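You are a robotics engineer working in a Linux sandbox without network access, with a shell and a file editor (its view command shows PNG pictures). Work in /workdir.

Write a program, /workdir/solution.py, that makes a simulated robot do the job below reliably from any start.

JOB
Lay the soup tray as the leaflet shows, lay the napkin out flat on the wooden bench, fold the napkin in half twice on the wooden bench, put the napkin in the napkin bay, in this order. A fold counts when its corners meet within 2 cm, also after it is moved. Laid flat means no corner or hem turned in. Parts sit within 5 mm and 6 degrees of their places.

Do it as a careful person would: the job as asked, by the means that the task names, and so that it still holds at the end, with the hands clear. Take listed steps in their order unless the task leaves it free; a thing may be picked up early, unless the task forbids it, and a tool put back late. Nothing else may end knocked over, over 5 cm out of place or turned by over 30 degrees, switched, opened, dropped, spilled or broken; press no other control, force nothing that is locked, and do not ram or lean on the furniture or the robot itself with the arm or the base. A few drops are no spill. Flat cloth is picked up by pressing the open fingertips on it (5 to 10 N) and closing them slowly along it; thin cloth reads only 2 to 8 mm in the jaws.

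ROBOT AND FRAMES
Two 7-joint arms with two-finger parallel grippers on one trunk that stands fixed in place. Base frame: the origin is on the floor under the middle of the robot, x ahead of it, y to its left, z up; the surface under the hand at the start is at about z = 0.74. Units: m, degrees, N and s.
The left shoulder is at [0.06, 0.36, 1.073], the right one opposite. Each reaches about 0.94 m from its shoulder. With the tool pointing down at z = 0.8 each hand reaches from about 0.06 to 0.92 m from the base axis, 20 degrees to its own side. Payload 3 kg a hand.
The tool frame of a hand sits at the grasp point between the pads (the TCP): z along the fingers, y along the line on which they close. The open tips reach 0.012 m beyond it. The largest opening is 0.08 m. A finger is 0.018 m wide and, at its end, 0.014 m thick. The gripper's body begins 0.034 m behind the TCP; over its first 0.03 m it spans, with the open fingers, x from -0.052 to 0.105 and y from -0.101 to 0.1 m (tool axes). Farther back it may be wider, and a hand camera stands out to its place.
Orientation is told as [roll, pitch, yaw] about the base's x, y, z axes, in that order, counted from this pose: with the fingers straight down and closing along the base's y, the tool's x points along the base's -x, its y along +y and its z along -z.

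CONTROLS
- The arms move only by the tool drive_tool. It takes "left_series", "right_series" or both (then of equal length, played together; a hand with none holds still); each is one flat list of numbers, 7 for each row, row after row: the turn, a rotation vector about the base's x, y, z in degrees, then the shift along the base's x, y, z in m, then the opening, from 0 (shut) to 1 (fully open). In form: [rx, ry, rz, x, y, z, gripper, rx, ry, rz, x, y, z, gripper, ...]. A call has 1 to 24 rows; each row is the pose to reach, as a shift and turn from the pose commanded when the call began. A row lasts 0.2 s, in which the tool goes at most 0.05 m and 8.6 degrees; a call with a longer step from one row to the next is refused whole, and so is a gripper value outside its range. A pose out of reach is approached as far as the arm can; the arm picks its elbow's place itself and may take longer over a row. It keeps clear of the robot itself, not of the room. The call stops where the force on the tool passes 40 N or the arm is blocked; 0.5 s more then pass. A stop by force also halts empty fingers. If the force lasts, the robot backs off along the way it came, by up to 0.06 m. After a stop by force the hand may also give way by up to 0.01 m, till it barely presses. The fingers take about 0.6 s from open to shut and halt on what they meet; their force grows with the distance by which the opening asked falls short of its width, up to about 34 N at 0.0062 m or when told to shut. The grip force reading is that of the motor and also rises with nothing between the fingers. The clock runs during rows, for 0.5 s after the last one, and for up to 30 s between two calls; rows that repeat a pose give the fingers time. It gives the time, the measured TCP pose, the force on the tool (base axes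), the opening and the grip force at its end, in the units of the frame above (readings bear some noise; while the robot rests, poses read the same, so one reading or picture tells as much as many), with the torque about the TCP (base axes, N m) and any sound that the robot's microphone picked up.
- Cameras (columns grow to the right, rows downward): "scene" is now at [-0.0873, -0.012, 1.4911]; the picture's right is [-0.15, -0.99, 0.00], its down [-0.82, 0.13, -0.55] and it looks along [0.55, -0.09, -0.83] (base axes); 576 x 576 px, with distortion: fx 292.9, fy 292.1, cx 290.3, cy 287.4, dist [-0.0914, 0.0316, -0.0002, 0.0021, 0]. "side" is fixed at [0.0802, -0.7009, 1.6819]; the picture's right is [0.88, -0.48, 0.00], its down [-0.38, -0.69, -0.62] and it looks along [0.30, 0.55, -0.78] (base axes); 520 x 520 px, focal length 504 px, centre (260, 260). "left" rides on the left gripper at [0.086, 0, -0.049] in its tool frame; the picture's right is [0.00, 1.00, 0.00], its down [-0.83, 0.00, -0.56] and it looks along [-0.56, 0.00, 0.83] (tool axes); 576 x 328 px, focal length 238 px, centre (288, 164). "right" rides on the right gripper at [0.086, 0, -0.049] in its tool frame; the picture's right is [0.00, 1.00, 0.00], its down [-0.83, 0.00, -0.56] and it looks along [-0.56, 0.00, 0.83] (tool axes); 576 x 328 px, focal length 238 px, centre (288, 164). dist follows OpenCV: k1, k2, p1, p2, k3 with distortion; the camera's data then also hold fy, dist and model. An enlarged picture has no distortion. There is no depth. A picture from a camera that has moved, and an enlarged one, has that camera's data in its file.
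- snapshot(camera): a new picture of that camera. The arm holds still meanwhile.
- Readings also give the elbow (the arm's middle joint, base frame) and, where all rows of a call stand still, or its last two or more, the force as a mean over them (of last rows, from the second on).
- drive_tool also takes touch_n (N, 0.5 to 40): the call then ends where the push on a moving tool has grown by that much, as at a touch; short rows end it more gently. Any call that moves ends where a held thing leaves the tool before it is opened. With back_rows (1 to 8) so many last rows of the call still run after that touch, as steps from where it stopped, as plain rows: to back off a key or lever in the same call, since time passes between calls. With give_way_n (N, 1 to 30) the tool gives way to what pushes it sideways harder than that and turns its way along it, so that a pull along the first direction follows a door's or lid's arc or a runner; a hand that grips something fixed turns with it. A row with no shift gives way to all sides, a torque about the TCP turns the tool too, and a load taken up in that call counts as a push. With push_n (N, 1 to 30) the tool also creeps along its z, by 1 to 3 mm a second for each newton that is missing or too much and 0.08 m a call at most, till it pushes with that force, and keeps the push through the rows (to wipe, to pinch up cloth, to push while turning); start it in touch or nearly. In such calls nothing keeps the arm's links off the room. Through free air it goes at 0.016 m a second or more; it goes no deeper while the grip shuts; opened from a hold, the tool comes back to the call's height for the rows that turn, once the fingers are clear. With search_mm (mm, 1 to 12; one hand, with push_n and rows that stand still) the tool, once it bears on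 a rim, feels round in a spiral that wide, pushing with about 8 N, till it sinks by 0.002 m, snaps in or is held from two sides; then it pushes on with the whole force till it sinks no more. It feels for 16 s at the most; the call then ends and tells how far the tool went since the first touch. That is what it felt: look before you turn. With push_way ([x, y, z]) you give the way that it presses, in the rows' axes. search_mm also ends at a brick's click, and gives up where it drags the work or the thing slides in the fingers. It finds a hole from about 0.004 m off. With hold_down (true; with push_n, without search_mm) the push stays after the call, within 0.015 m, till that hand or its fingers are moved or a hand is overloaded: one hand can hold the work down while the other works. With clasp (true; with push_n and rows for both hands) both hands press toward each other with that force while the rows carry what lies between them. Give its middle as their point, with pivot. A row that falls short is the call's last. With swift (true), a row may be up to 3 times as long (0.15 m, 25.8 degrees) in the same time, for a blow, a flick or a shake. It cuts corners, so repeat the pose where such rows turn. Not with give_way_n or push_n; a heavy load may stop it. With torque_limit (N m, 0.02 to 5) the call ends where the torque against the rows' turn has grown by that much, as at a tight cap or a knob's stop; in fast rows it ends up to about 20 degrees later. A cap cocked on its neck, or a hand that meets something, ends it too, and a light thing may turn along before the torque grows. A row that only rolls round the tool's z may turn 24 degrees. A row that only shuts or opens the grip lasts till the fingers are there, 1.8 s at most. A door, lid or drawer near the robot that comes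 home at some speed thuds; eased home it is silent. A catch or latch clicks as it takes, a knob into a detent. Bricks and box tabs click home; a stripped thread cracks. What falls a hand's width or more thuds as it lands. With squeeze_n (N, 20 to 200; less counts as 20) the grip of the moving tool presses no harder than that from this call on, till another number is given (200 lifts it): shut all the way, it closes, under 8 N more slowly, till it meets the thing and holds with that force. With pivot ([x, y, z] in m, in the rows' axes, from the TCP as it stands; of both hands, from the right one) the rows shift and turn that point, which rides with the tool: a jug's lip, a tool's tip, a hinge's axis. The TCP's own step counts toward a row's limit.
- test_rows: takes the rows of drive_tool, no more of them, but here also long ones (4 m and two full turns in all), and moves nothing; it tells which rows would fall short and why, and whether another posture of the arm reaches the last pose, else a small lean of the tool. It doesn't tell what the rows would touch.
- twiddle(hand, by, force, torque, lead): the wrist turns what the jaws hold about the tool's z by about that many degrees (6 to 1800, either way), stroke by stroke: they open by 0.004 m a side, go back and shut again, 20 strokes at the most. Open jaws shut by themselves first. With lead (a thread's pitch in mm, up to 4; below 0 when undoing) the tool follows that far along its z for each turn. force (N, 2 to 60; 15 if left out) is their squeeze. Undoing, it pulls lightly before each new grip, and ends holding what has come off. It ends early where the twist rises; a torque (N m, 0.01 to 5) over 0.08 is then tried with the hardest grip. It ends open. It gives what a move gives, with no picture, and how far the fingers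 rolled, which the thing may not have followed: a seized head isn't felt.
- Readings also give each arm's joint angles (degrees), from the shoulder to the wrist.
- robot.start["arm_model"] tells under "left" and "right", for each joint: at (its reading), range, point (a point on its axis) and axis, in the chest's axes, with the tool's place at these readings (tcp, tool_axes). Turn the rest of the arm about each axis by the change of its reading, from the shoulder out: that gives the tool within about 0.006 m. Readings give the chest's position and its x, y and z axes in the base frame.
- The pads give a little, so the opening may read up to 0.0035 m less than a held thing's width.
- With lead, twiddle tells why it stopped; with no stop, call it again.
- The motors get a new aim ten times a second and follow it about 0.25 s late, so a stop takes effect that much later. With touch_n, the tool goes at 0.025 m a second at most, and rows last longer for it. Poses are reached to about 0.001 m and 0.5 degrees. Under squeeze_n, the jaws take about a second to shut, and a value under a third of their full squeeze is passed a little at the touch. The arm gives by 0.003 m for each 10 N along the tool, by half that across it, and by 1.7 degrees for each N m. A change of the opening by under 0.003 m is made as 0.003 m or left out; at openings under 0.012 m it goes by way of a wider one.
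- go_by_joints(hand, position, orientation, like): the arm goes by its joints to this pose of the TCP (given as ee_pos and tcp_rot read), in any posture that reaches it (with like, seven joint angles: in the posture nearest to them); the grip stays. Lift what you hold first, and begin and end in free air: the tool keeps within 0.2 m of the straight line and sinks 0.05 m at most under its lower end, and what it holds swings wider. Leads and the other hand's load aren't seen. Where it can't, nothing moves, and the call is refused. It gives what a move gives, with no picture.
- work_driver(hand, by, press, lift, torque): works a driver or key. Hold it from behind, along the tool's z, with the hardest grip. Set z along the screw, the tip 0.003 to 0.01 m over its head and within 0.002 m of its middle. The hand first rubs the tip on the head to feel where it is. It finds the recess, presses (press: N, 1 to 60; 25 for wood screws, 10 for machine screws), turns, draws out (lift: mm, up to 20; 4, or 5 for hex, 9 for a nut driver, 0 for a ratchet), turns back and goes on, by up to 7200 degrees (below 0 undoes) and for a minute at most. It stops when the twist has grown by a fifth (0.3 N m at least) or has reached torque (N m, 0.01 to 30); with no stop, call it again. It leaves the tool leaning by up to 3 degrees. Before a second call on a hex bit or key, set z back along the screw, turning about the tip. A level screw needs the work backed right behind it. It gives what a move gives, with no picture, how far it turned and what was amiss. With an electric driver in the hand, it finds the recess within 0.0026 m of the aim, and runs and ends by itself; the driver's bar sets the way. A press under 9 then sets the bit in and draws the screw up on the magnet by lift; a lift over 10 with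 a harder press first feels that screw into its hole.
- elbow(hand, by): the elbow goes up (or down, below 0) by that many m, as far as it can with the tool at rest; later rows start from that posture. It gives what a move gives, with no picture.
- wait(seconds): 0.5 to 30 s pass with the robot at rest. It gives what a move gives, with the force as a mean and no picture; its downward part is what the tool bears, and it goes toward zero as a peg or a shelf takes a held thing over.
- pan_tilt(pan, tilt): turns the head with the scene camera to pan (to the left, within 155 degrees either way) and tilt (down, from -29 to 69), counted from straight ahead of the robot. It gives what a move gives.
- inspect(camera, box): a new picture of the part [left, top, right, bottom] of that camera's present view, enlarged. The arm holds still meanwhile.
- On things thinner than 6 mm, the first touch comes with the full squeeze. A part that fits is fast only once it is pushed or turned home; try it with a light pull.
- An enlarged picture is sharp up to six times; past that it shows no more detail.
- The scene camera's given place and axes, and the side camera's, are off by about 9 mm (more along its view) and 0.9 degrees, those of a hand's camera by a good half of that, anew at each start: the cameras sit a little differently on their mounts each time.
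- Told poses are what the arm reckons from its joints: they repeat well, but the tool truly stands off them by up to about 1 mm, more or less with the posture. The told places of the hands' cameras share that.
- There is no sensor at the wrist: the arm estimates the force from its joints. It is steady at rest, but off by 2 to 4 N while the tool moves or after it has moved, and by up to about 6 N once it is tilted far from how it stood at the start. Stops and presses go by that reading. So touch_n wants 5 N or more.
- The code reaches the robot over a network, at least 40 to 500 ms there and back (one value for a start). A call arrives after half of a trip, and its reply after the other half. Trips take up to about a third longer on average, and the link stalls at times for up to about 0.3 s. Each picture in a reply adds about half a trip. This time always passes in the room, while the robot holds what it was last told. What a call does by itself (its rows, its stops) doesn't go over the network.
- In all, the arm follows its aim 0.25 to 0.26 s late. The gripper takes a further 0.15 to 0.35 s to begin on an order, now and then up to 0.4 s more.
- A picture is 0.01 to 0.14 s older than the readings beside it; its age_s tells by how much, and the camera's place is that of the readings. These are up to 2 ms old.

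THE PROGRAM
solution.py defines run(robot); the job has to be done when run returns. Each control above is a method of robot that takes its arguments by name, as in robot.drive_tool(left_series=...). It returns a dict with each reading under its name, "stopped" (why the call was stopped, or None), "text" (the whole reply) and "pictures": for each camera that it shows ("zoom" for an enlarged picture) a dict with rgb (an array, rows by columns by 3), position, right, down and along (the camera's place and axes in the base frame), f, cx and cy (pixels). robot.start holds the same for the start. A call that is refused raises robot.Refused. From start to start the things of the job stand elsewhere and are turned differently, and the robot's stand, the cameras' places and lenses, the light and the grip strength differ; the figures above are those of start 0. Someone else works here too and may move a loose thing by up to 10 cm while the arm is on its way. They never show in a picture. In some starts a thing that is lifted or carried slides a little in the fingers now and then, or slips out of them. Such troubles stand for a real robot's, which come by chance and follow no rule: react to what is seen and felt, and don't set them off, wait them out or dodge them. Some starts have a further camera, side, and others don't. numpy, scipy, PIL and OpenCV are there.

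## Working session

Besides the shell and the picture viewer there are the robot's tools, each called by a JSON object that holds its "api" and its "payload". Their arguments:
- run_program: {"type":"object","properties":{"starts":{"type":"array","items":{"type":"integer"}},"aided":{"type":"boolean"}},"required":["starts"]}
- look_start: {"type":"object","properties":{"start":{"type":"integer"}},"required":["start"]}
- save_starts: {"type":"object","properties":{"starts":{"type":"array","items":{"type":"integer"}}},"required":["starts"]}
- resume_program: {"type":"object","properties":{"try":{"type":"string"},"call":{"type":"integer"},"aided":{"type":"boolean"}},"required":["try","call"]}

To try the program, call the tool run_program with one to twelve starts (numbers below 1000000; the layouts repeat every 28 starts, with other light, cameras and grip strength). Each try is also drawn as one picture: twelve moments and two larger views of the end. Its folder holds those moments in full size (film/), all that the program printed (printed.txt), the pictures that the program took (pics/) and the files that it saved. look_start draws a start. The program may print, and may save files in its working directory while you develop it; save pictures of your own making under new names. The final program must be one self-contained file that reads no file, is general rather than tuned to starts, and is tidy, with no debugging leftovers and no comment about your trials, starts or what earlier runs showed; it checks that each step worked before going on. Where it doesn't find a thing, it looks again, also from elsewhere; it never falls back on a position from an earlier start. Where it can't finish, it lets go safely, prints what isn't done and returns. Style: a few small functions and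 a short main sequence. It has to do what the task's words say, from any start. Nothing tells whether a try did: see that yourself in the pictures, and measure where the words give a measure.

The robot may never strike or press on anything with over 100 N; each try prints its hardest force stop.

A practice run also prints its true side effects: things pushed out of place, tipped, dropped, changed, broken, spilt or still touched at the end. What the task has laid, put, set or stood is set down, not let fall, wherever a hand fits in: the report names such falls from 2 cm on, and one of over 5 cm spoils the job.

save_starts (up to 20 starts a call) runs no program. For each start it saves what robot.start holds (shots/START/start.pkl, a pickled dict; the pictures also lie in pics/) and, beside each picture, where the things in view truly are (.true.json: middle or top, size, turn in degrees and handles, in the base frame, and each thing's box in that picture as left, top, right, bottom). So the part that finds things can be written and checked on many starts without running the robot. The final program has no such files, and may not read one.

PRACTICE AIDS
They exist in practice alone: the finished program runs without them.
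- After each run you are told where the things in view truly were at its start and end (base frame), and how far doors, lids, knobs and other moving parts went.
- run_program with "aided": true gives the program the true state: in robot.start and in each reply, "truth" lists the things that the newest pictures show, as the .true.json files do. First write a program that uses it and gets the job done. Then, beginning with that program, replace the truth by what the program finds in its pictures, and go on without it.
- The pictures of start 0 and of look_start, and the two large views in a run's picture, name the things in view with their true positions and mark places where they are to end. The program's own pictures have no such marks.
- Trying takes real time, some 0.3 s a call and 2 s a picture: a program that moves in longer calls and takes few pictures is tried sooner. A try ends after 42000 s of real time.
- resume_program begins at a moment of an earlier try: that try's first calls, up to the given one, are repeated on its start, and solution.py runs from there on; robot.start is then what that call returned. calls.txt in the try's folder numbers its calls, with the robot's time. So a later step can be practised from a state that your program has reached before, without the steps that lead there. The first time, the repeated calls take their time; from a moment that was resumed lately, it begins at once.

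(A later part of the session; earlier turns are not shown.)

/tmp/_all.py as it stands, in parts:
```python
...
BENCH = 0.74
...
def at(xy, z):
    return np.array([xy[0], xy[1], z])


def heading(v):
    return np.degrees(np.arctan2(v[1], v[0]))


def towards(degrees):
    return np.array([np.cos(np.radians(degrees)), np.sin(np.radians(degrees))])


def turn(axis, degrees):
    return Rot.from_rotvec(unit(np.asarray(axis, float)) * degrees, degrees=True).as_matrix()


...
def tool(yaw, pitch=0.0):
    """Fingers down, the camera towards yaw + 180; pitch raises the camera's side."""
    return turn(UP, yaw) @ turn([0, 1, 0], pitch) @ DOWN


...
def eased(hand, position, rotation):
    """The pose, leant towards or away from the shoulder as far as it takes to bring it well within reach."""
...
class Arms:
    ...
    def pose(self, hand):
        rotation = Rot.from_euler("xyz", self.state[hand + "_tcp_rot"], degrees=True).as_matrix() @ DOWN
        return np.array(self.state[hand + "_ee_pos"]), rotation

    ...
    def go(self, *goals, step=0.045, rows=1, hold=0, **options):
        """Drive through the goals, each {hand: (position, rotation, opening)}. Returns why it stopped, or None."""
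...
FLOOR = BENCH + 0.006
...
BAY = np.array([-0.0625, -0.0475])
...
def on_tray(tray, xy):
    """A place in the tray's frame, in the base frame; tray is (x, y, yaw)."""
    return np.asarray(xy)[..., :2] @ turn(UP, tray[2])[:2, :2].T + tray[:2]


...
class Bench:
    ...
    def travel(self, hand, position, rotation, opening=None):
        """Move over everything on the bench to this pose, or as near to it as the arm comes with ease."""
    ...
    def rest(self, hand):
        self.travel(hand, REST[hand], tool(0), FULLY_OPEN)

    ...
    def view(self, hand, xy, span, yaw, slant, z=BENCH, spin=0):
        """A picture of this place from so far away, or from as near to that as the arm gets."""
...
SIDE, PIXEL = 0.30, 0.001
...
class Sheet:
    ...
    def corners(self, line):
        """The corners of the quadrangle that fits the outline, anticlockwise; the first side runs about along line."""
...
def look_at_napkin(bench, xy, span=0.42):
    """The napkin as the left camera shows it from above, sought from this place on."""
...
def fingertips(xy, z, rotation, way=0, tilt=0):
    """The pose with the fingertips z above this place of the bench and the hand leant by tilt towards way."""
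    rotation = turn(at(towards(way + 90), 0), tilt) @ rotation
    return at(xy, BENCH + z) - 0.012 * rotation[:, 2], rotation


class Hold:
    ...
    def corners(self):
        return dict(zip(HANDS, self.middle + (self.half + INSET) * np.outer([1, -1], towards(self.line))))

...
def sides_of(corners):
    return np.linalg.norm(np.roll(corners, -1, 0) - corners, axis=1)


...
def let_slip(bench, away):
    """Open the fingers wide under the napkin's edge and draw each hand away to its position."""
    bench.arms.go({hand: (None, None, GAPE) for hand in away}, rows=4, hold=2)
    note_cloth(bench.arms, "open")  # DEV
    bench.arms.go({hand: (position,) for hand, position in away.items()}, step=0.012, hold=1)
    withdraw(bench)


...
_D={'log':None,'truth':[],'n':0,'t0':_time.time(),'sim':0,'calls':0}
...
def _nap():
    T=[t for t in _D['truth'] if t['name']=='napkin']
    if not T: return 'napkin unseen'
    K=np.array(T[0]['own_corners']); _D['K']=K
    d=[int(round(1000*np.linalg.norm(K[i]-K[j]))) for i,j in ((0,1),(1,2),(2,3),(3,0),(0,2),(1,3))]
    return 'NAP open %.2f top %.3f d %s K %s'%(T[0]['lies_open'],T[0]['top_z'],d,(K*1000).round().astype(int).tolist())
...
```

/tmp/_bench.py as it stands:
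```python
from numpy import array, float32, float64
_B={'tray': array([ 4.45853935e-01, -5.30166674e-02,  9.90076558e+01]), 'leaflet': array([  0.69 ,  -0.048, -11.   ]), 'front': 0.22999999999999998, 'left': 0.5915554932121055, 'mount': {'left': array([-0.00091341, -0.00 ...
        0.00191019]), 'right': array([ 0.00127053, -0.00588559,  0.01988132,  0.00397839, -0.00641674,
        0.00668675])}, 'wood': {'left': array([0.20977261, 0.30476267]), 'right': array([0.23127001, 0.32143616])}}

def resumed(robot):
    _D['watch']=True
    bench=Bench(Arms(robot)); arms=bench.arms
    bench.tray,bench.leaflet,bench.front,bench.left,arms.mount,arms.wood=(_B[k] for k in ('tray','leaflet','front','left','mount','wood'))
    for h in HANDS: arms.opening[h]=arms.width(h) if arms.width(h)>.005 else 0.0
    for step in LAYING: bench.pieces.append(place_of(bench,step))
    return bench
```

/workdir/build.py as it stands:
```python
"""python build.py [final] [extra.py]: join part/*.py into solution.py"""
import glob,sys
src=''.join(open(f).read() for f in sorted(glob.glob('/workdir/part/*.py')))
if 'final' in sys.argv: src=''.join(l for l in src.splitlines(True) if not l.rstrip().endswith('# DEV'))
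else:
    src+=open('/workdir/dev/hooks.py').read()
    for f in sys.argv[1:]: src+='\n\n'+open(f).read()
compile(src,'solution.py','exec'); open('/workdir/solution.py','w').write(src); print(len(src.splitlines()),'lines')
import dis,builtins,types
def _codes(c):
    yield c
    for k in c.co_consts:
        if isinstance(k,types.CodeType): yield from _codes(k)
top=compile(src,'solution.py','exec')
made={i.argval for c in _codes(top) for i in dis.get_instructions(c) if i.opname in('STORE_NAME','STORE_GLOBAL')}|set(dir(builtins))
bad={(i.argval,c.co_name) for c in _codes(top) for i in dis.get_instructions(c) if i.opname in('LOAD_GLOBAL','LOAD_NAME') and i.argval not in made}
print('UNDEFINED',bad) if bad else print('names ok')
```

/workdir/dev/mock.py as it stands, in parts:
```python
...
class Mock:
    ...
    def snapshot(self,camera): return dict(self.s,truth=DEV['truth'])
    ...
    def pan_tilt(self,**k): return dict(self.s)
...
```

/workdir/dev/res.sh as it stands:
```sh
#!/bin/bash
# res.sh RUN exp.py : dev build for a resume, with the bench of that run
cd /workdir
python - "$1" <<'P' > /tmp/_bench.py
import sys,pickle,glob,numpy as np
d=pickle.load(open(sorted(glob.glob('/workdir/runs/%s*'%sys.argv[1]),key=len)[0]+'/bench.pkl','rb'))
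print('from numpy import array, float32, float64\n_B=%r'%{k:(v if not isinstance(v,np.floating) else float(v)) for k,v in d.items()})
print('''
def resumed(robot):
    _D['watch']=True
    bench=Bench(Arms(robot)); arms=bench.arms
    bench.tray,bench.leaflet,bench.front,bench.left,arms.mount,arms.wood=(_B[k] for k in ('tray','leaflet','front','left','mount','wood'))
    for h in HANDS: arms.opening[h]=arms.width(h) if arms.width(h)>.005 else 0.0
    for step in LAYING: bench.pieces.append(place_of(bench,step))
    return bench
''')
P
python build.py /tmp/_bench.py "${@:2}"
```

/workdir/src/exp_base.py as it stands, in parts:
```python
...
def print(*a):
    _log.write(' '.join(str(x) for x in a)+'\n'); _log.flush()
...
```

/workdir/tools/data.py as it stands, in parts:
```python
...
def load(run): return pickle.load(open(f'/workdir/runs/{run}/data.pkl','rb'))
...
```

View /workdir/view/a.png

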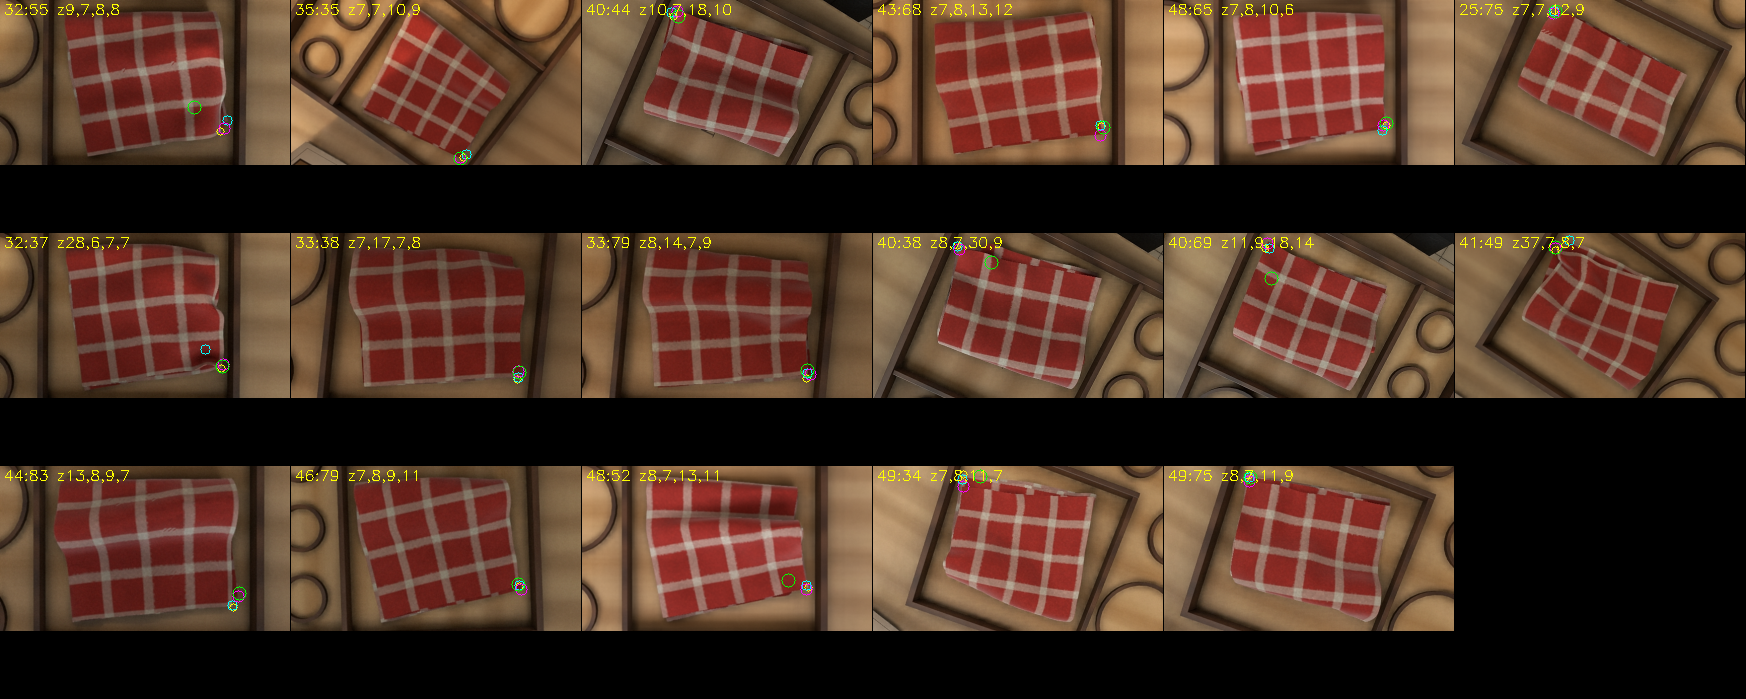

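```bash
cd /workdir; cat > tools/callat.py <<'E'
import sys,re
tag=sys.argv[1]
for r in sys.argv[2:]:
    L=open('/workdir/runs/%s/log.txt'%r).read().splitlines(); C=[l.split() for l in open('/workdir/runs/%s/calls.txt'%r)]
    for j,l in enumerate(L):
        if l.startswith(tag):
            k=max(i for i in range(j) if L[i].startswith('  go')); t=float(re.search(r't=(\S+)',L[k])[1])
            print(r,[x[0] for x in C if x[0].isdigit() and abs(float(x[1])-t)<0.06],t,l[:60])
E
python tools/callat.py bay 103_start25 103_start33 103_start40 103_start44 103_start48 103_start41 103_start49; n=$(grep -n "^bay" runs/103_start33/log.txt | head -1 | cut -d: -f1); sed -n "$((n-12)),$((n+16))p" runs/103_start33/log.txt | cut -c1-200; python - <<'E'
import pickle
print([t for t in pickle.load(open('/workdir/runs/103_start33/view038.pkl','rb'))['truth'] if 'nap' in t['name']])
E
```

```text
103_start25 ['516'] 951.4 bay (274.6 0) 5.55
103_start33 ['217'] 467.8 bay (444.7 40) 0
103_start33 ['469'] 994.8 bay (444.7 40) 0
103_start40 ['231'] 483.6 bay (274.6 33) 1.674
103_start40 ['440'] 909.5 bay (274.7 33) 1.574
103_start44 ['546'] 1061.5 bay (450.9 40) 0
103_start48 ['373'] 760.5 bay (450.2 40) 0
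103_start41 ['286'] 560.3 bay (266.5 33) 1.826
103_start49 ['197'] 423.9 bay (280.3 18) 3.517
103_start49 ['446'] 932.8 bay (280.3 18) 3.532
 sheet v34 share 0.257 whole 1 [0.5787 0.5381] NAP open 0.27 top 0.755 d [11, 14, 5, 5, 5, 10] K [[658, 610, 735], [652, 611, 744], [655, 608, 731], [653, 611, 734]]
  view 35 left [-0.5 39.8 -18.7 83.1 2.6 88.5 -19.1]
  zoom 35
edge 0.02585 0.2586 [0.6557 0.6173 0.5015 0.615 0.5008 0.4651 0.655 0.4644]
  go t=456.4 r=820   (l [0.4216 -0.0965 0.9955] [0.3 23.7 -51.2] err 1.2 [-1 1.1 -0.9] 0.0801 0)
  view 36 left [43.9 24.9 9.2 93 -3.4 86.1 2.8]
  local [0.4223 -0.0953 264.7] q 0.88  ((0.422 -0.096 0.751) -95)
  go t=461.7 r=823   (l [0.6114 0.6665 0.8466] [-60.3 0 -0.5] err 1 [-0.1 2.6 0.2] 0.0699 0)
  go t=463.9 r=824   (l [0.6102 0.5885 0.7478] [-60 0.2 -0.1] err 0.7 [-1.2 1.7 -0.6] 0.0699 0.1)
  go t=466.2 r=828   (l [0.611 0.6013 0.7494] [-59.8 -0.2 -0.4] err 0.4 [-1.7 1.2 0.2] 0.0081 0)
  go t=467.8 r=833   (l [0.6115 0.6008 0.751] [-60 -0.3 -0.4] err 1.7 [-1.6 2.3 4.1] 0.0033 24.2)
  face (0.0033 0.0801) NAP open 0.27 top 0.761 d [14, 17, 5, 4, 5, 12] K [[656, 613, 748], [651, 610, 761], [653, 612, 744], [652, 612, 749]]
bay (444.7 40) 0
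  go t=472.0 r=848   (l [0.6098 0.4735 1.021] [0.1 0.1 -0.2] err 1.4 [-1.5 0.7 -2.3] 0.0033 24)
  go t=476.1 r=861   (l [0.3957 -0.116 1.024] [-40 0 -5.1] err 1.4 [-1.7 2.6 -0.7] 0.0033 24.1)
  over bay (0.0033 0.0801) NAP open 0.11 top 1.039 d [15, 20, 8, 5, 11, 13] K [[443, -108, 1029], [436, -116, 1039], [435, -102, 1025], [438, -108, 1029]]
  go t=478.7 r=870   (l [0.3978 -0.1162 0.9036] [-39.9 0 -5.1] err 1 [-1.5 3 -0.1] 0.0033 24.4)
  go t=482.2 r=882   (l [0.4091 0.0206 0.7999] [-39.9 0 -5.6] err 0.9 [-1.5 -1.1 -0.1] 0.0033 24.3)
  in bay (0.0033 0.0801) NAP open 0.20 top 0.814 d [16, 23, 9, 5, 10, 15] K [[454, 31, 802], [449, 21, 813], [449, 34, 794], [449, 31, 802]]
  go t=486.1 r=893   (l [0.4091 0.0204 0.8] [-39.9 0 -5.6] err 0.2 [-1.5 -0.9 -0.1] 0.0462 0)
  open (0.0462 0.0801) NAP open 0.21 top 0.792 d [20, 27, 5, 1, 6, 21] K [[445, 46, 762], [455, 35, 776], [441, 49, 758], [444, 47, 762]]
  go t=488.2 r=898   (l [0.4138 0.0643 0.8108] [-39.9 0 -5.6] err 0.7 [-1.5 0.5 -1] 0.0462 0)
  go t=490.0 r=899   (l [0.415 0.0765 0.9251] [-39.8 0 -5.5] err 0.6 [-1.6 1.9 -1.9] 0.0462 0)
  go t=491.2 r=899   (r [0.4198 -0.5603 1.02] [0.1 -0.1 0.2] err 0.4 [0.1 1.3 1.9] 0.0801 0)
  go t=493.8 r=901   (l [0.4507 -0.0277 0.9118] [0 33.9 0.4] err 1.1 [-1.8 2.6 -0.8] 0.0801 0)
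  view 37 left [54 28.4 -18.2 103.4 28.1 80.3 23.6]
 sheet v37 share 0.224 whole 1 [0.3877 -0.0297] NAP open 0.22 top 0.776 d [11, 11, 1, 7, 8, 10] K [[448, 50, 747], [444, 48, 757], [440, 51, 747], [441, 51, 748]]
  view 38 left [54 28.4 -18.2 103.4 28.1 80.3 23.6]
  zoom 38
[{'name': 'napkin', 'centre': [0.387, -0.026, 0.755], 'corners': [[0.329, 0.042, 0.747], [0.321, -0.106, 0.75], [0.456, -0.099, 0.751], [0.448, 0.05, 0.747]], 'top_z': 0.776, 'own_corners': [[0.448, 0.05, 0.747], [0.444, 0.048, 0.757], [0.44, 0.051, 0.747], [0.441, 0.051, 0.748]], 'lies_open': 0.22}, {'name': 'napkin bay', 'top': [0.381, -0.03, 0.746], 'size': [0.19, 0.19], 'yaw': -95.0}]
```

```bash
cd /workdir && cat > dev/exp/baylab.py <<'E'
def blab(robot,C,way,tilt,steps,shots=True):
    bench=resumed(robot); arms=bench.arms; corners=np.array(C).reshape(4,2); ims=[]
    p,R=arms.pose('left'); start=(p+0.012*R[:,2])[:2]; w0=heading((corners[:2]-corners[:1:-1]).sum(0))
    hang,aside=(start-corners[2:].mean(0))@towards(w0),(start-corners.mean(0))@towards(w0-90)
    bay=on_tray(bench.tray,BAY); robot.pan_tilt(pan=float(heading(bay-[-0.1,0])),tilt=55)
    def shot(tag):
        r=robot.snapshot(camera='scene'); _D['truth']=r.get('truth') or []; T=[t for t in _D['truth'] if t['name']=='napkin'][0]
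        q=np.array(T['corners']); print(tag,'top',int(1000*(T['top_z']-FLOOR)),[(int(1000*(k[:2]-bay)@towards(way)),int(1000*(k[:2]-bay)@towards(way-90)),int(1000*(k[2]-FLOOR))) for k in q],T['lies_open'])
        if not shots: return
        c=r['pictures']['scene']; d=at(bay,FLOOR+0.06)-c['position']; u=np.array([c['cx'],c['cy']])+c['f']*np.array([d@c['right'],d@c['down']])/(d@c['along'])
        ims.append(cv2.resize(robot.inspect(camera='scene',box=[int(x) for x in (*(u-48),*(u+48))])['pictures']['zoom']['rgb'][...,::-1],(340,340)))
    end=bay+(hang-SIDE/4-0.01)*towards(way)+0.75*aside*towards(way-90)
    P=lambda run,z,t=tilt,s=0: {'left':fingertips(end+run*towards(way)+s*towards(way-90),z+FLOOR-BENCH,tool(way-90),way,t)}
    S=steps(hang); print('hang',hang,'aside',aside)
    lift=[fingertips(start-back*towards(w0),z,tool(w0-90),w0,t) for back,z,t in ((0.005,0.03,50),(0.08,0.12,15),(0.12,0.27,0))]
    arms.go(*({'left':pose} for pose in lift),step=0.025)
    bench.travel('left',*eased('left',*P(S[0][0],0.27,*S[0][2:])['left']))
    arms.go(P(*S[0]),step=0.035,hold=3); shot(np.round(S[0],3))
    for s in S[1:-1]: arms.go(P(*s),step=0.015,hold=1); shot(np.round(s,3))
    let_slip(bench,{'left':P(*S[-1])['left'][0]}); sheet=look_at_napkin(bench,bay,0.26); print(sides_of(sheet.corners(bench.tray[2])))
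    _nap(); K=_D['K']; print('gap',int(1000*np.linalg.norm(K[:,None]-K,axis=2).max()))
    bench.rest('left'); shot('end')
    ims.append(cv2.resize(sheet.view.picture['rgb'][:,124:452,::-1],(340,340)))
    while len(ims)%4: ims.append(np.zeros_like(ims[0]))
    cv2.imwrite('m.png',np.vstack([np.hstack(ims[i:i+4]) for i in range(0,len(ims),4)]))
C33=[0.6557,0.6173,0.5015,0.615,0.5008,0.4651,0.655,0.4644]
E
cat > dev/exp/e204.py <<'E'
def run(robot):
    blab(robot,C33,84.7,40,lambda h:[(-h-0.008,h+0.05),(-h-0.008,h+0.02),(-h,h-0.002),(-0.75*h,0.75*h+0.01),(-h/2+0.012,h/2+0.022),(0,0.045),(0.045,0.055)])
E
bash dev/res.sh 103_start33 dev/exp/baylab.py dev/exp/e204.py
```

```text
2305 lines
names ok
```

{"api": "resume_program", "payload": {"try": "103_start33", "call": 217, "aided": true}}

```text
start 33: the program ran to its end; ended at 508 s after 31 calls; force stops 1, the hardest at 62 N; side effects: none; picture: runs/108_start33/film.png
truly, at the start (base frame, m): soup tray middle [0.422, -0.096, 0.751], turned -95.0 degrees; straw bowl stand middle [0.294, -0.4, 0.762], turned 126.0 degrees; clay soup bowl middle [0.288, -0.564, 0.781], turned -72.0 degrees; soup bowl lid middle [0.443, -0.463, 0.771], turned -90.0 degrees; sauce dish middle [0.658, -0.497, 0.757], turned -161.0 degrees; sauce dish middle [0.572, -0.581, 0.762], turned 173.0 degrees; sauce dish middle [0.392, -0.589, 0.763], turned 172.0 degrees; cork coaster middle [0.459, -0.348, 0.757], turned 71.0 degrees; red clay tumbler middle [0.584, -0.498, 0.786], turned -1.0 degrees; salt shaker middle [0.671, -0.373, 0.769], turned 136.0 degrees; napkin middle [0.798, 0.344, 0.754], its own corners [[0.763, 0.317, 0.741], [0.714, 0.378, 0.742], [0.771, 0.426, 0.744], [0.888, 0.259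, 0.741]], 34% lying open; wooden bench top [0.63, -0.1, 0.74], turned -90.0 degrees; napkin bay top [0.381, -0.03, 0.746], turned -95.0 degrees; tray leaflet middle [0.706, -0.007, 0.873], turned -91.0 degrees; table ware board middle [0.44, -0.445, 0.745], turned -90.0 degrees
truly, at the end (base frame, m): soup tray middle [0.422, -0.096, 0.751], turned -95.0 degrees; straw bowl stand middle [0.294, -0.4, 0.762], turned 126.0 degrees; clay soup bowl middle [0.288, -0.564, 0.781], turned -72.0 degrees; soup bowl lid middle [0.443, -0.463, 0.771], turned -90.0 degrees; sauce dish middle [0.658, -0.497, 0.757], turned -161.0 degrees; sauce dish middle [0.572, -0.581, 0.762], turned 173.0 degrees; sauce dish middle [0.392, -0.589, 0.763], turned 172.0 degrees; cork coaster middle [0.459, -0.348, 0.757], turned 71.0 degrees; red clay tumbler middle [0.584, -0.498, 0.786], turned -1.0 degrees; salt shaker middle [0.671, -0.373, 0.769], turned 136.0 degrees; napkin middle [0.387, -0.03, 0.754], its own corners [[0.448, 0.046, 0.747], [0.445, 0.044, 0.757], [0.439, 0.047, 0.747], [0.441, 0.047, 0.748]], 22% lying open; wooden bench top [0.63, -0.1, 0.74], turned -90.0 degrees; napkin bay top [0.381, -0.03, 0.746], turned -95.0 degrees; table ware board middle [0.44, -0.445, 0.745], turned -90.0 degrees; yellow t-shirt middle [0.769, -0.635, 0.775], its own corners (two of the hem, then the upper outer ends) [[0.689, -0.63, 0.742], [0.764, -0.612, 0.741], [0.786, -0.733, 0.741], [0.709, -0.562, 0.743]], the middle of its top edge [0.861, -0.687, 0.742], 17% lying open
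hang 0.1257120076507343 aside 0.03307799217995015
[-0.134  0.176] top 199 [(-121, -48, 37), (-159, 5, 66), (-72, 70, 189), (-24, 2, 143)] 0.11
[-0.134  0.146] top 169 [(-122, -49, 7), (-159, 5, 37), (-72, 70, 159), (-24, 1, 111)] 0.11
[-0.126  0.124] top 147 [(-132, -56, 13), (-155, 0, 17), (-63, 70, 136), (-17, 2, 87)] 0.12
[-0.094  0.104] top 127 [(-134, -50, 15), (-124, 71, 5), (-31, 68, 115), (2, -8, 60)] 0.14
[-0.051  0.085] top 107 [(-114, -57, 14), (-96, 75, 14), (11, 68, 95), (32, -26, 36)] 0.17
[0.    0.045] top 67 [(-86, -55, 2), (-67, 80, 1), (63, 67, 56), (62, -43, 15)] 0.2
[0.1763 0.1407 0.1436 0.1166]
gap 12
end top 30 [(62, -55, 1), (-86, -54, 4), (-66, 83, 5), (81, 60, 1)] 0.22
```

View /workdir/runs/108_start33/m.png

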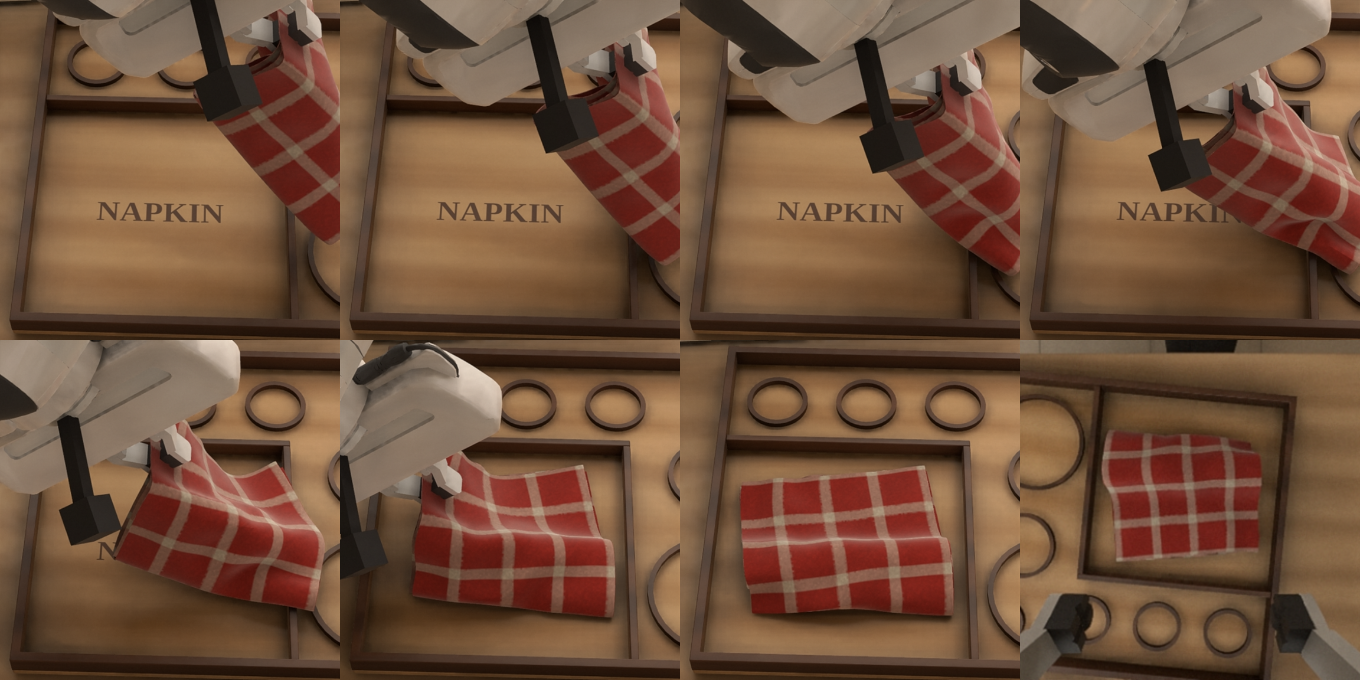

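```bash
cd /workdir && cat > dev/exp/e205.py <<'E'
def run(robot):
    blab(robot,C33,84.7,20,lambda h:[(-h-0.02,h+0.035,20,-0.01),(-h+0.005,h+0.005,20,-0.01),(-0.7*h,0.8*h,10,-0.005),(-0.35*h,0.5*h,0,0),(0,0.03,0,0.005),(0.005,0.028,20,0.005),(0.035,0.055,20,0.005)])
E
sed -i 's/(\*(u-48),\*(u+48))/(*(u-60),*(u+60))/' dev/exp/baylab.py; bash dev/res.sh 103_start33 dev/exp/baylab.py dev/exp/e205.py
```

```text
2305 lines
names ok
```

{"api": "resume_program", "payload": {"try": "103_start33", "call": 217, "aided": true}}

```text
start 33: the program ran to its end; ended at 509 s after 31 calls; force stops 0; side effects: none; picture: runs/109_start33/film.png
truly, at the start (base frame, m): soup tray middle [0.422, -0.096, 0.751], turned -95.0 degrees; straw bowl stand middle [0.294, -0.4, 0.762], turned 126.0 degrees; clay soup bowl middle [0.288, -0.564, 0.781], turned -72.0 degrees; soup bowl lid middle [0.443, -0.463, 0.771], turned -90.0 degrees; sauce dish middle [0.658, -0.497, 0.757], turned -161.0 degrees; sauce dish middle [0.572, -0.581, 0.762], turned 173.0 degrees; sauce dish middle [0.392, -0.589, 0.763], turned 172.0 degrees; cork coaster middle [0.459, -0.348, 0.757], turned 71.0 degrees; red clay tumbler middle [0.584, -0.498, 0.786], turned -1.0 degrees; salt shaker middle [0.671, -0.373, 0.769], turned 136.0 degrees; napkin middle [0.798, 0.344, 0.754], its own corners [[0.763, 0.317, 0.741], [0.714, 0.378, 0.742], [0.771, 0.426, 0.744], [0.888, 0.259, 0.741]], 34% lying open; wooden bench top [0.63, -0.1, 0.74], turned -90.0 degrees; napkin bay top [0.381, -0.03, 0.746], turned -95.0 degrees; tray leaflet middle [0.706, -0.007, 0.873], turned -91.0 degrees; table ware board middle [0.44, -0.445, 0.745], turned -90.0 degrees
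truly, at the end (base frame, m): soup tray middle [0.422, -0.096, 0.751], turned -95.0 degrees; straw bowl stand middle [0.294, -0.4, 0.762], turned 126.0 degrees; clay soup bowl middle [0.288, -0.564, 0.781], turned -72.0 degrees; soup bowl lid middle [0.443, -0.463, 0.771], turned -90.0 degrees; sauce dish middle [0.658, -0.497, 0.757], turned -161.0 degrees; sauce dish middle [0.572, -0.581, 0.762], turned 173.0 degrees; sauce dish middle [0.392, -0.589, 0.763], turned 172.0 degrees; cork coaster middle [0.459, -0.348, 0.757], turned 71.0 degrees; red clay tumbler middle [0.584, -0.498, 0.786], turned -1.0 degrees; salt shaker middle [0.671, -0.373, 0.769], turned 136.0 degrees; napkin middle [0.388, -0.027, 0.754], its own corners [[0.448, 0.042, 0.752], [0.453, 0.037, 0.773], [0.449, 0.051, 0.747], [0.447, 0.043, 0.75]], 22% lying open; wooden bench top [0.63, -0.1, 0.74], turned -90.0 degrees; napkin bay top [0.381, -0.03, 0.746], turned -95.0 degrees; table ware board middle [0.44, -0.445, 0.745], turned -90.0 degrees; yellow t-shirt middle [0.769, -0.635, 0.775], its own corners (two of the hem, then the upper outer ends) [[0.689, -0.63, 0.742], [0.764, -0.612, 0.741], [0.786, -0.733, 0.741], [0.709, -0.562, 0.743]], the middle of its top edge [0.861, -0.687, 0.742], 17% lying open
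hang 0.1257120076507343 aside 0.03307799217995015
[-0.146  0.161 20.    -0.01 ] top 188 [(-107, -62, 21), (-149, -24, 39), (-109, 60, 139), (-37, -4, 144)] 0.09
[-0.121  0.131 20.    -0.01 ] top 157 [(-113, -76, 5), (-139, -24, 16), (-62, 57, 149), (-14, -18, 104)] 0.11
[-0.088  0.101 10.    -0.005] top 129 [(-115, -77, 9), (-122, 35, 22), (-28, 56, 121), (6, -16, 70)] 0.15
[-0.044  0.063  0.     0.   ] top 89 [(-101, -76, 15), (-88, 68, 10), (19, 47, 75), (38, -22, 29)] 0.17
[0.    0.03  0.    0.005] top 57 [(-80, -68, 0), (-70, 82, 2), (64, 58, 45), (64, -33, 15)] 0.2
[ 0.005  0.028 20.     0.005] top 61 [(-78, -68, 0), (-69, 82, 3), (74, 59, 35), (68, -36, 28)] 0.21
[0.1558 0.1561 0.1547 0.1148]
gap 29
end top 34 [(69, -44, 26), (-78, -68, 0), (-69, 82, 2), (86, 60, 1)] 0.22
```

View /workdir/runs/109_start33/m.png

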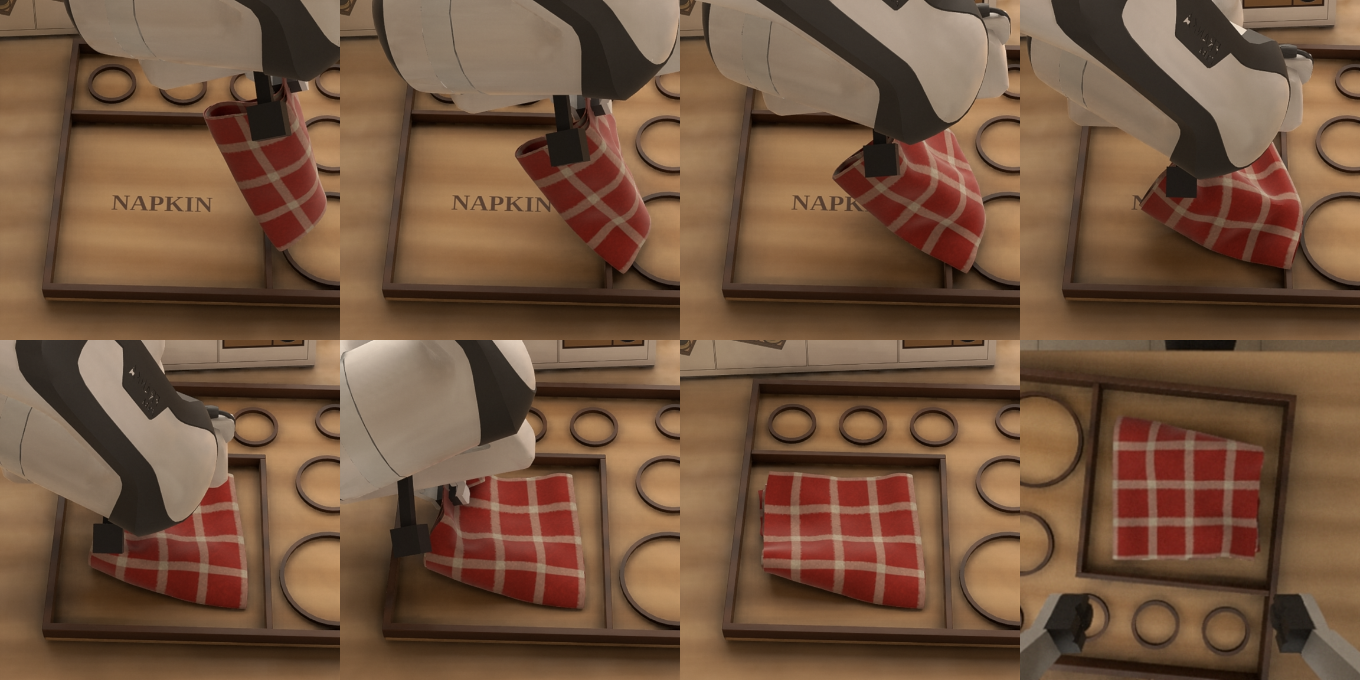

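```bash
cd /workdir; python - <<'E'
s=open('/workdir/dev/exp/baylab.py').read()
s=s.replace("P=lambda run,z,t=tilt,s=0: {'left':fingertips(end+run*towards(way)+s*towards(way-90),z+FLOOR-BENCH,tool(way-90),way,t)}",
"""def P(run,z,t=tilt,s=0,roll=0):
        R=turn(at(towards(way),0),roll*np.sign(aside))@fingertips(end,0,tool(way-90),way,t)[1]
        return {'left':(at(end+run*towards(way)+s*np.sign(aside)*towards(way-90),z+FLOOR)-0.012*R[:,2],R)}""")
open('/workdir/dev/exp/baylab.py','w').write(s)
E
cat > dev/exp/e206.py <<'E'
def run(robot):
    blab(robot,C33,84.7,40,lambda h:[(-h,h+0.035,40,-0.03,20),(-h+0.02,h,40,-0.03,20),(-0.35*h,0.6*h,40,-0.02,20),(-0.01,0.04,40,-0.005,15),(0,0.035,40,0.012,0),(0,0.045,40,0.008,0),(0.045,0.055,40,0.008,0)])
E
bash dev/res.sh 103_start33 dev/exp/baylab.py dev/exp/e206.py
```

```text
2307 lines
names ok
```

{"api": "resume_program", "payload": {"try": "103_start33", "call": 217, "aided": true}}

```text
start 33: the program ran to its end; ended at 508 s after 31 calls; force stops 1, the hardest at 62 N; side effects: none; picture: runs/110_start33/film.png
truly, at the start (base frame, m): soup tray middle [0.422, -0.096, 0.751], turned -95.0 degrees; straw bowl stand middle [0.294, -0.4, 0.762], turned 126.0 degrees; clay soup bowl middle [0.288, -0.564, 0.781], turned -72.0 degrees; soup bowl lid middle [0.443, -0.463, 0.771], turned -90.0 degrees; sauce dish middle [0.658, -0.497, 0.757], turned -161.0 degrees; sauce dish middle [0.572, -0.581, 0.762], turned 173.0 degrees; sauce dish middle [0.392, -0.589, 0.763], turned 172.0 degrees; cork coaster middle [0.459, -0.348, 0.757], turned 71.0 degrees; red clay tumbler middle [0.584, -0.498, 0.786], turned -1.0 degrees; salt shaker middle [0.671, -0.373, 0.769], turned 136.0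 degrees; napkin middle [0.798, 0.344, 0.754], its own corners [[0.763, 0.317, 0.741], [0.714, 0.378, 0.742], [0.771, 0.426, 0.744], [0.888, 0.259, 0.741]], 34% lying open; wooden bench top [0.63, -0.1, 0.74], turned -90.0 degrees; napkin bay top [0.381, -0.03, 0.746], turned -95.0 degrees; tray leaflet middle [0.706, -0.007, 0.873], turned -91.0 degrees; table ware board middle [0.44, -0.445, 0.745], turned -90.0 degrees
truly, at the end (base frame, m): soup tray middle [0.422, -0.096, 0.751], turned -95.0 degrees; straw bowl stand middle [0.294, -0.4, 0.762], turned 126.0 degrees; clay soup bowl middle [0.288, -0.564, 0.781], turned -72.0 degrees; soup bowl lid middle [0.443, -0.463, 0.771], turned -90.0 degrees; sauce dish middle [0.658, -0.497, 0.757], turned -161.0 degrees; sauce dish middle [0.572, -0.581, 0.762], turned 173.0 degrees; sauce dish middle [0.392, -0.589, 0.763], turned 172.0 degrees; cork coaster middle [0.459, -0.348, 0.757], turned 71.0 degrees; red clay tumbler middle [0.584, -0.498, 0.786], turned -1.0 degrees; salt shaker middle [0.671, -0.373, 0.769], turned 136.0 degrees; napkin middle [0.389, -0.033, 0.761], its own corners [[0.456, 0.022, 0.747], [0.469, 0.02, 0.761], [0.43, 0.039, 0.752], [0.456, 0.024, 0.747]], 22% lying open; wooden bench top [0.63, -0.1, 0.74], turned -90.0 degrees; napkin bay top [0.381, -0.03, 0.746], turned -95.0 degrees; table ware board middle [0.44, -0.445, 0.745], turned -90.0 degrees; yellow t-shirt middle [0.769, -0.635, 0.775], its own corners (two of the hem, then the upper outer ends) [[0.689, -0.63, 0.742], [0.764, -0.612, 0.741], [0.786, -0.733, 0.741], [0.709, -0.562, 0.743]], the middle of its top edge [0.861, -0.687, 0.742], 17% lying open
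hang 0.1257120076507343 aside 0.03307799217995015
[-0.126  0.161 40.    -0.03  20.   ] top 191 [(-99, -92, 37), (-155, -55, 65), (-64, 42, 158), (-25, -4, 135)] 0.11
[-0.106  0.126 40.    -0.03  20.   ] top 156 [(-86, -93, 7), (-142, -55, 35), (-44, 41, 123), (-3, -7, 99)] 0.12
[-0.044  0.075 40.    -0.02  20.   ] top 104 [(-82, -95, 0), (-100, 32, 20), (21, 47, 69), (43, -16, 36)] 0.16
[-0.01   0.04  40.    -0.005 15.   ] top 67 [(-79, -80, 1), (-83, 45, 1), (52, 63, 38), (64, -33, 16)] 0.19
[ 0.     0.035 40.     0.012  0.   ] top 58 [(-78, -63, 2), (-72, 62, 1), (60, 80, 43), (74, -39, 2)] 0.21
[ 0.     0.045 40.     0.008  0.   ] top 67 [(-76, -63, 1), (-72, 62, 1), (62, 76, 54), (75, -38, 4)] 0.2
[0.1641 0.131  0.1511 0.1355]
gap 44
end top 39 [(-77, -63, 1), (-74, 65, 15), (57, 83, 15), (75, -39, 2)] 0.22
```

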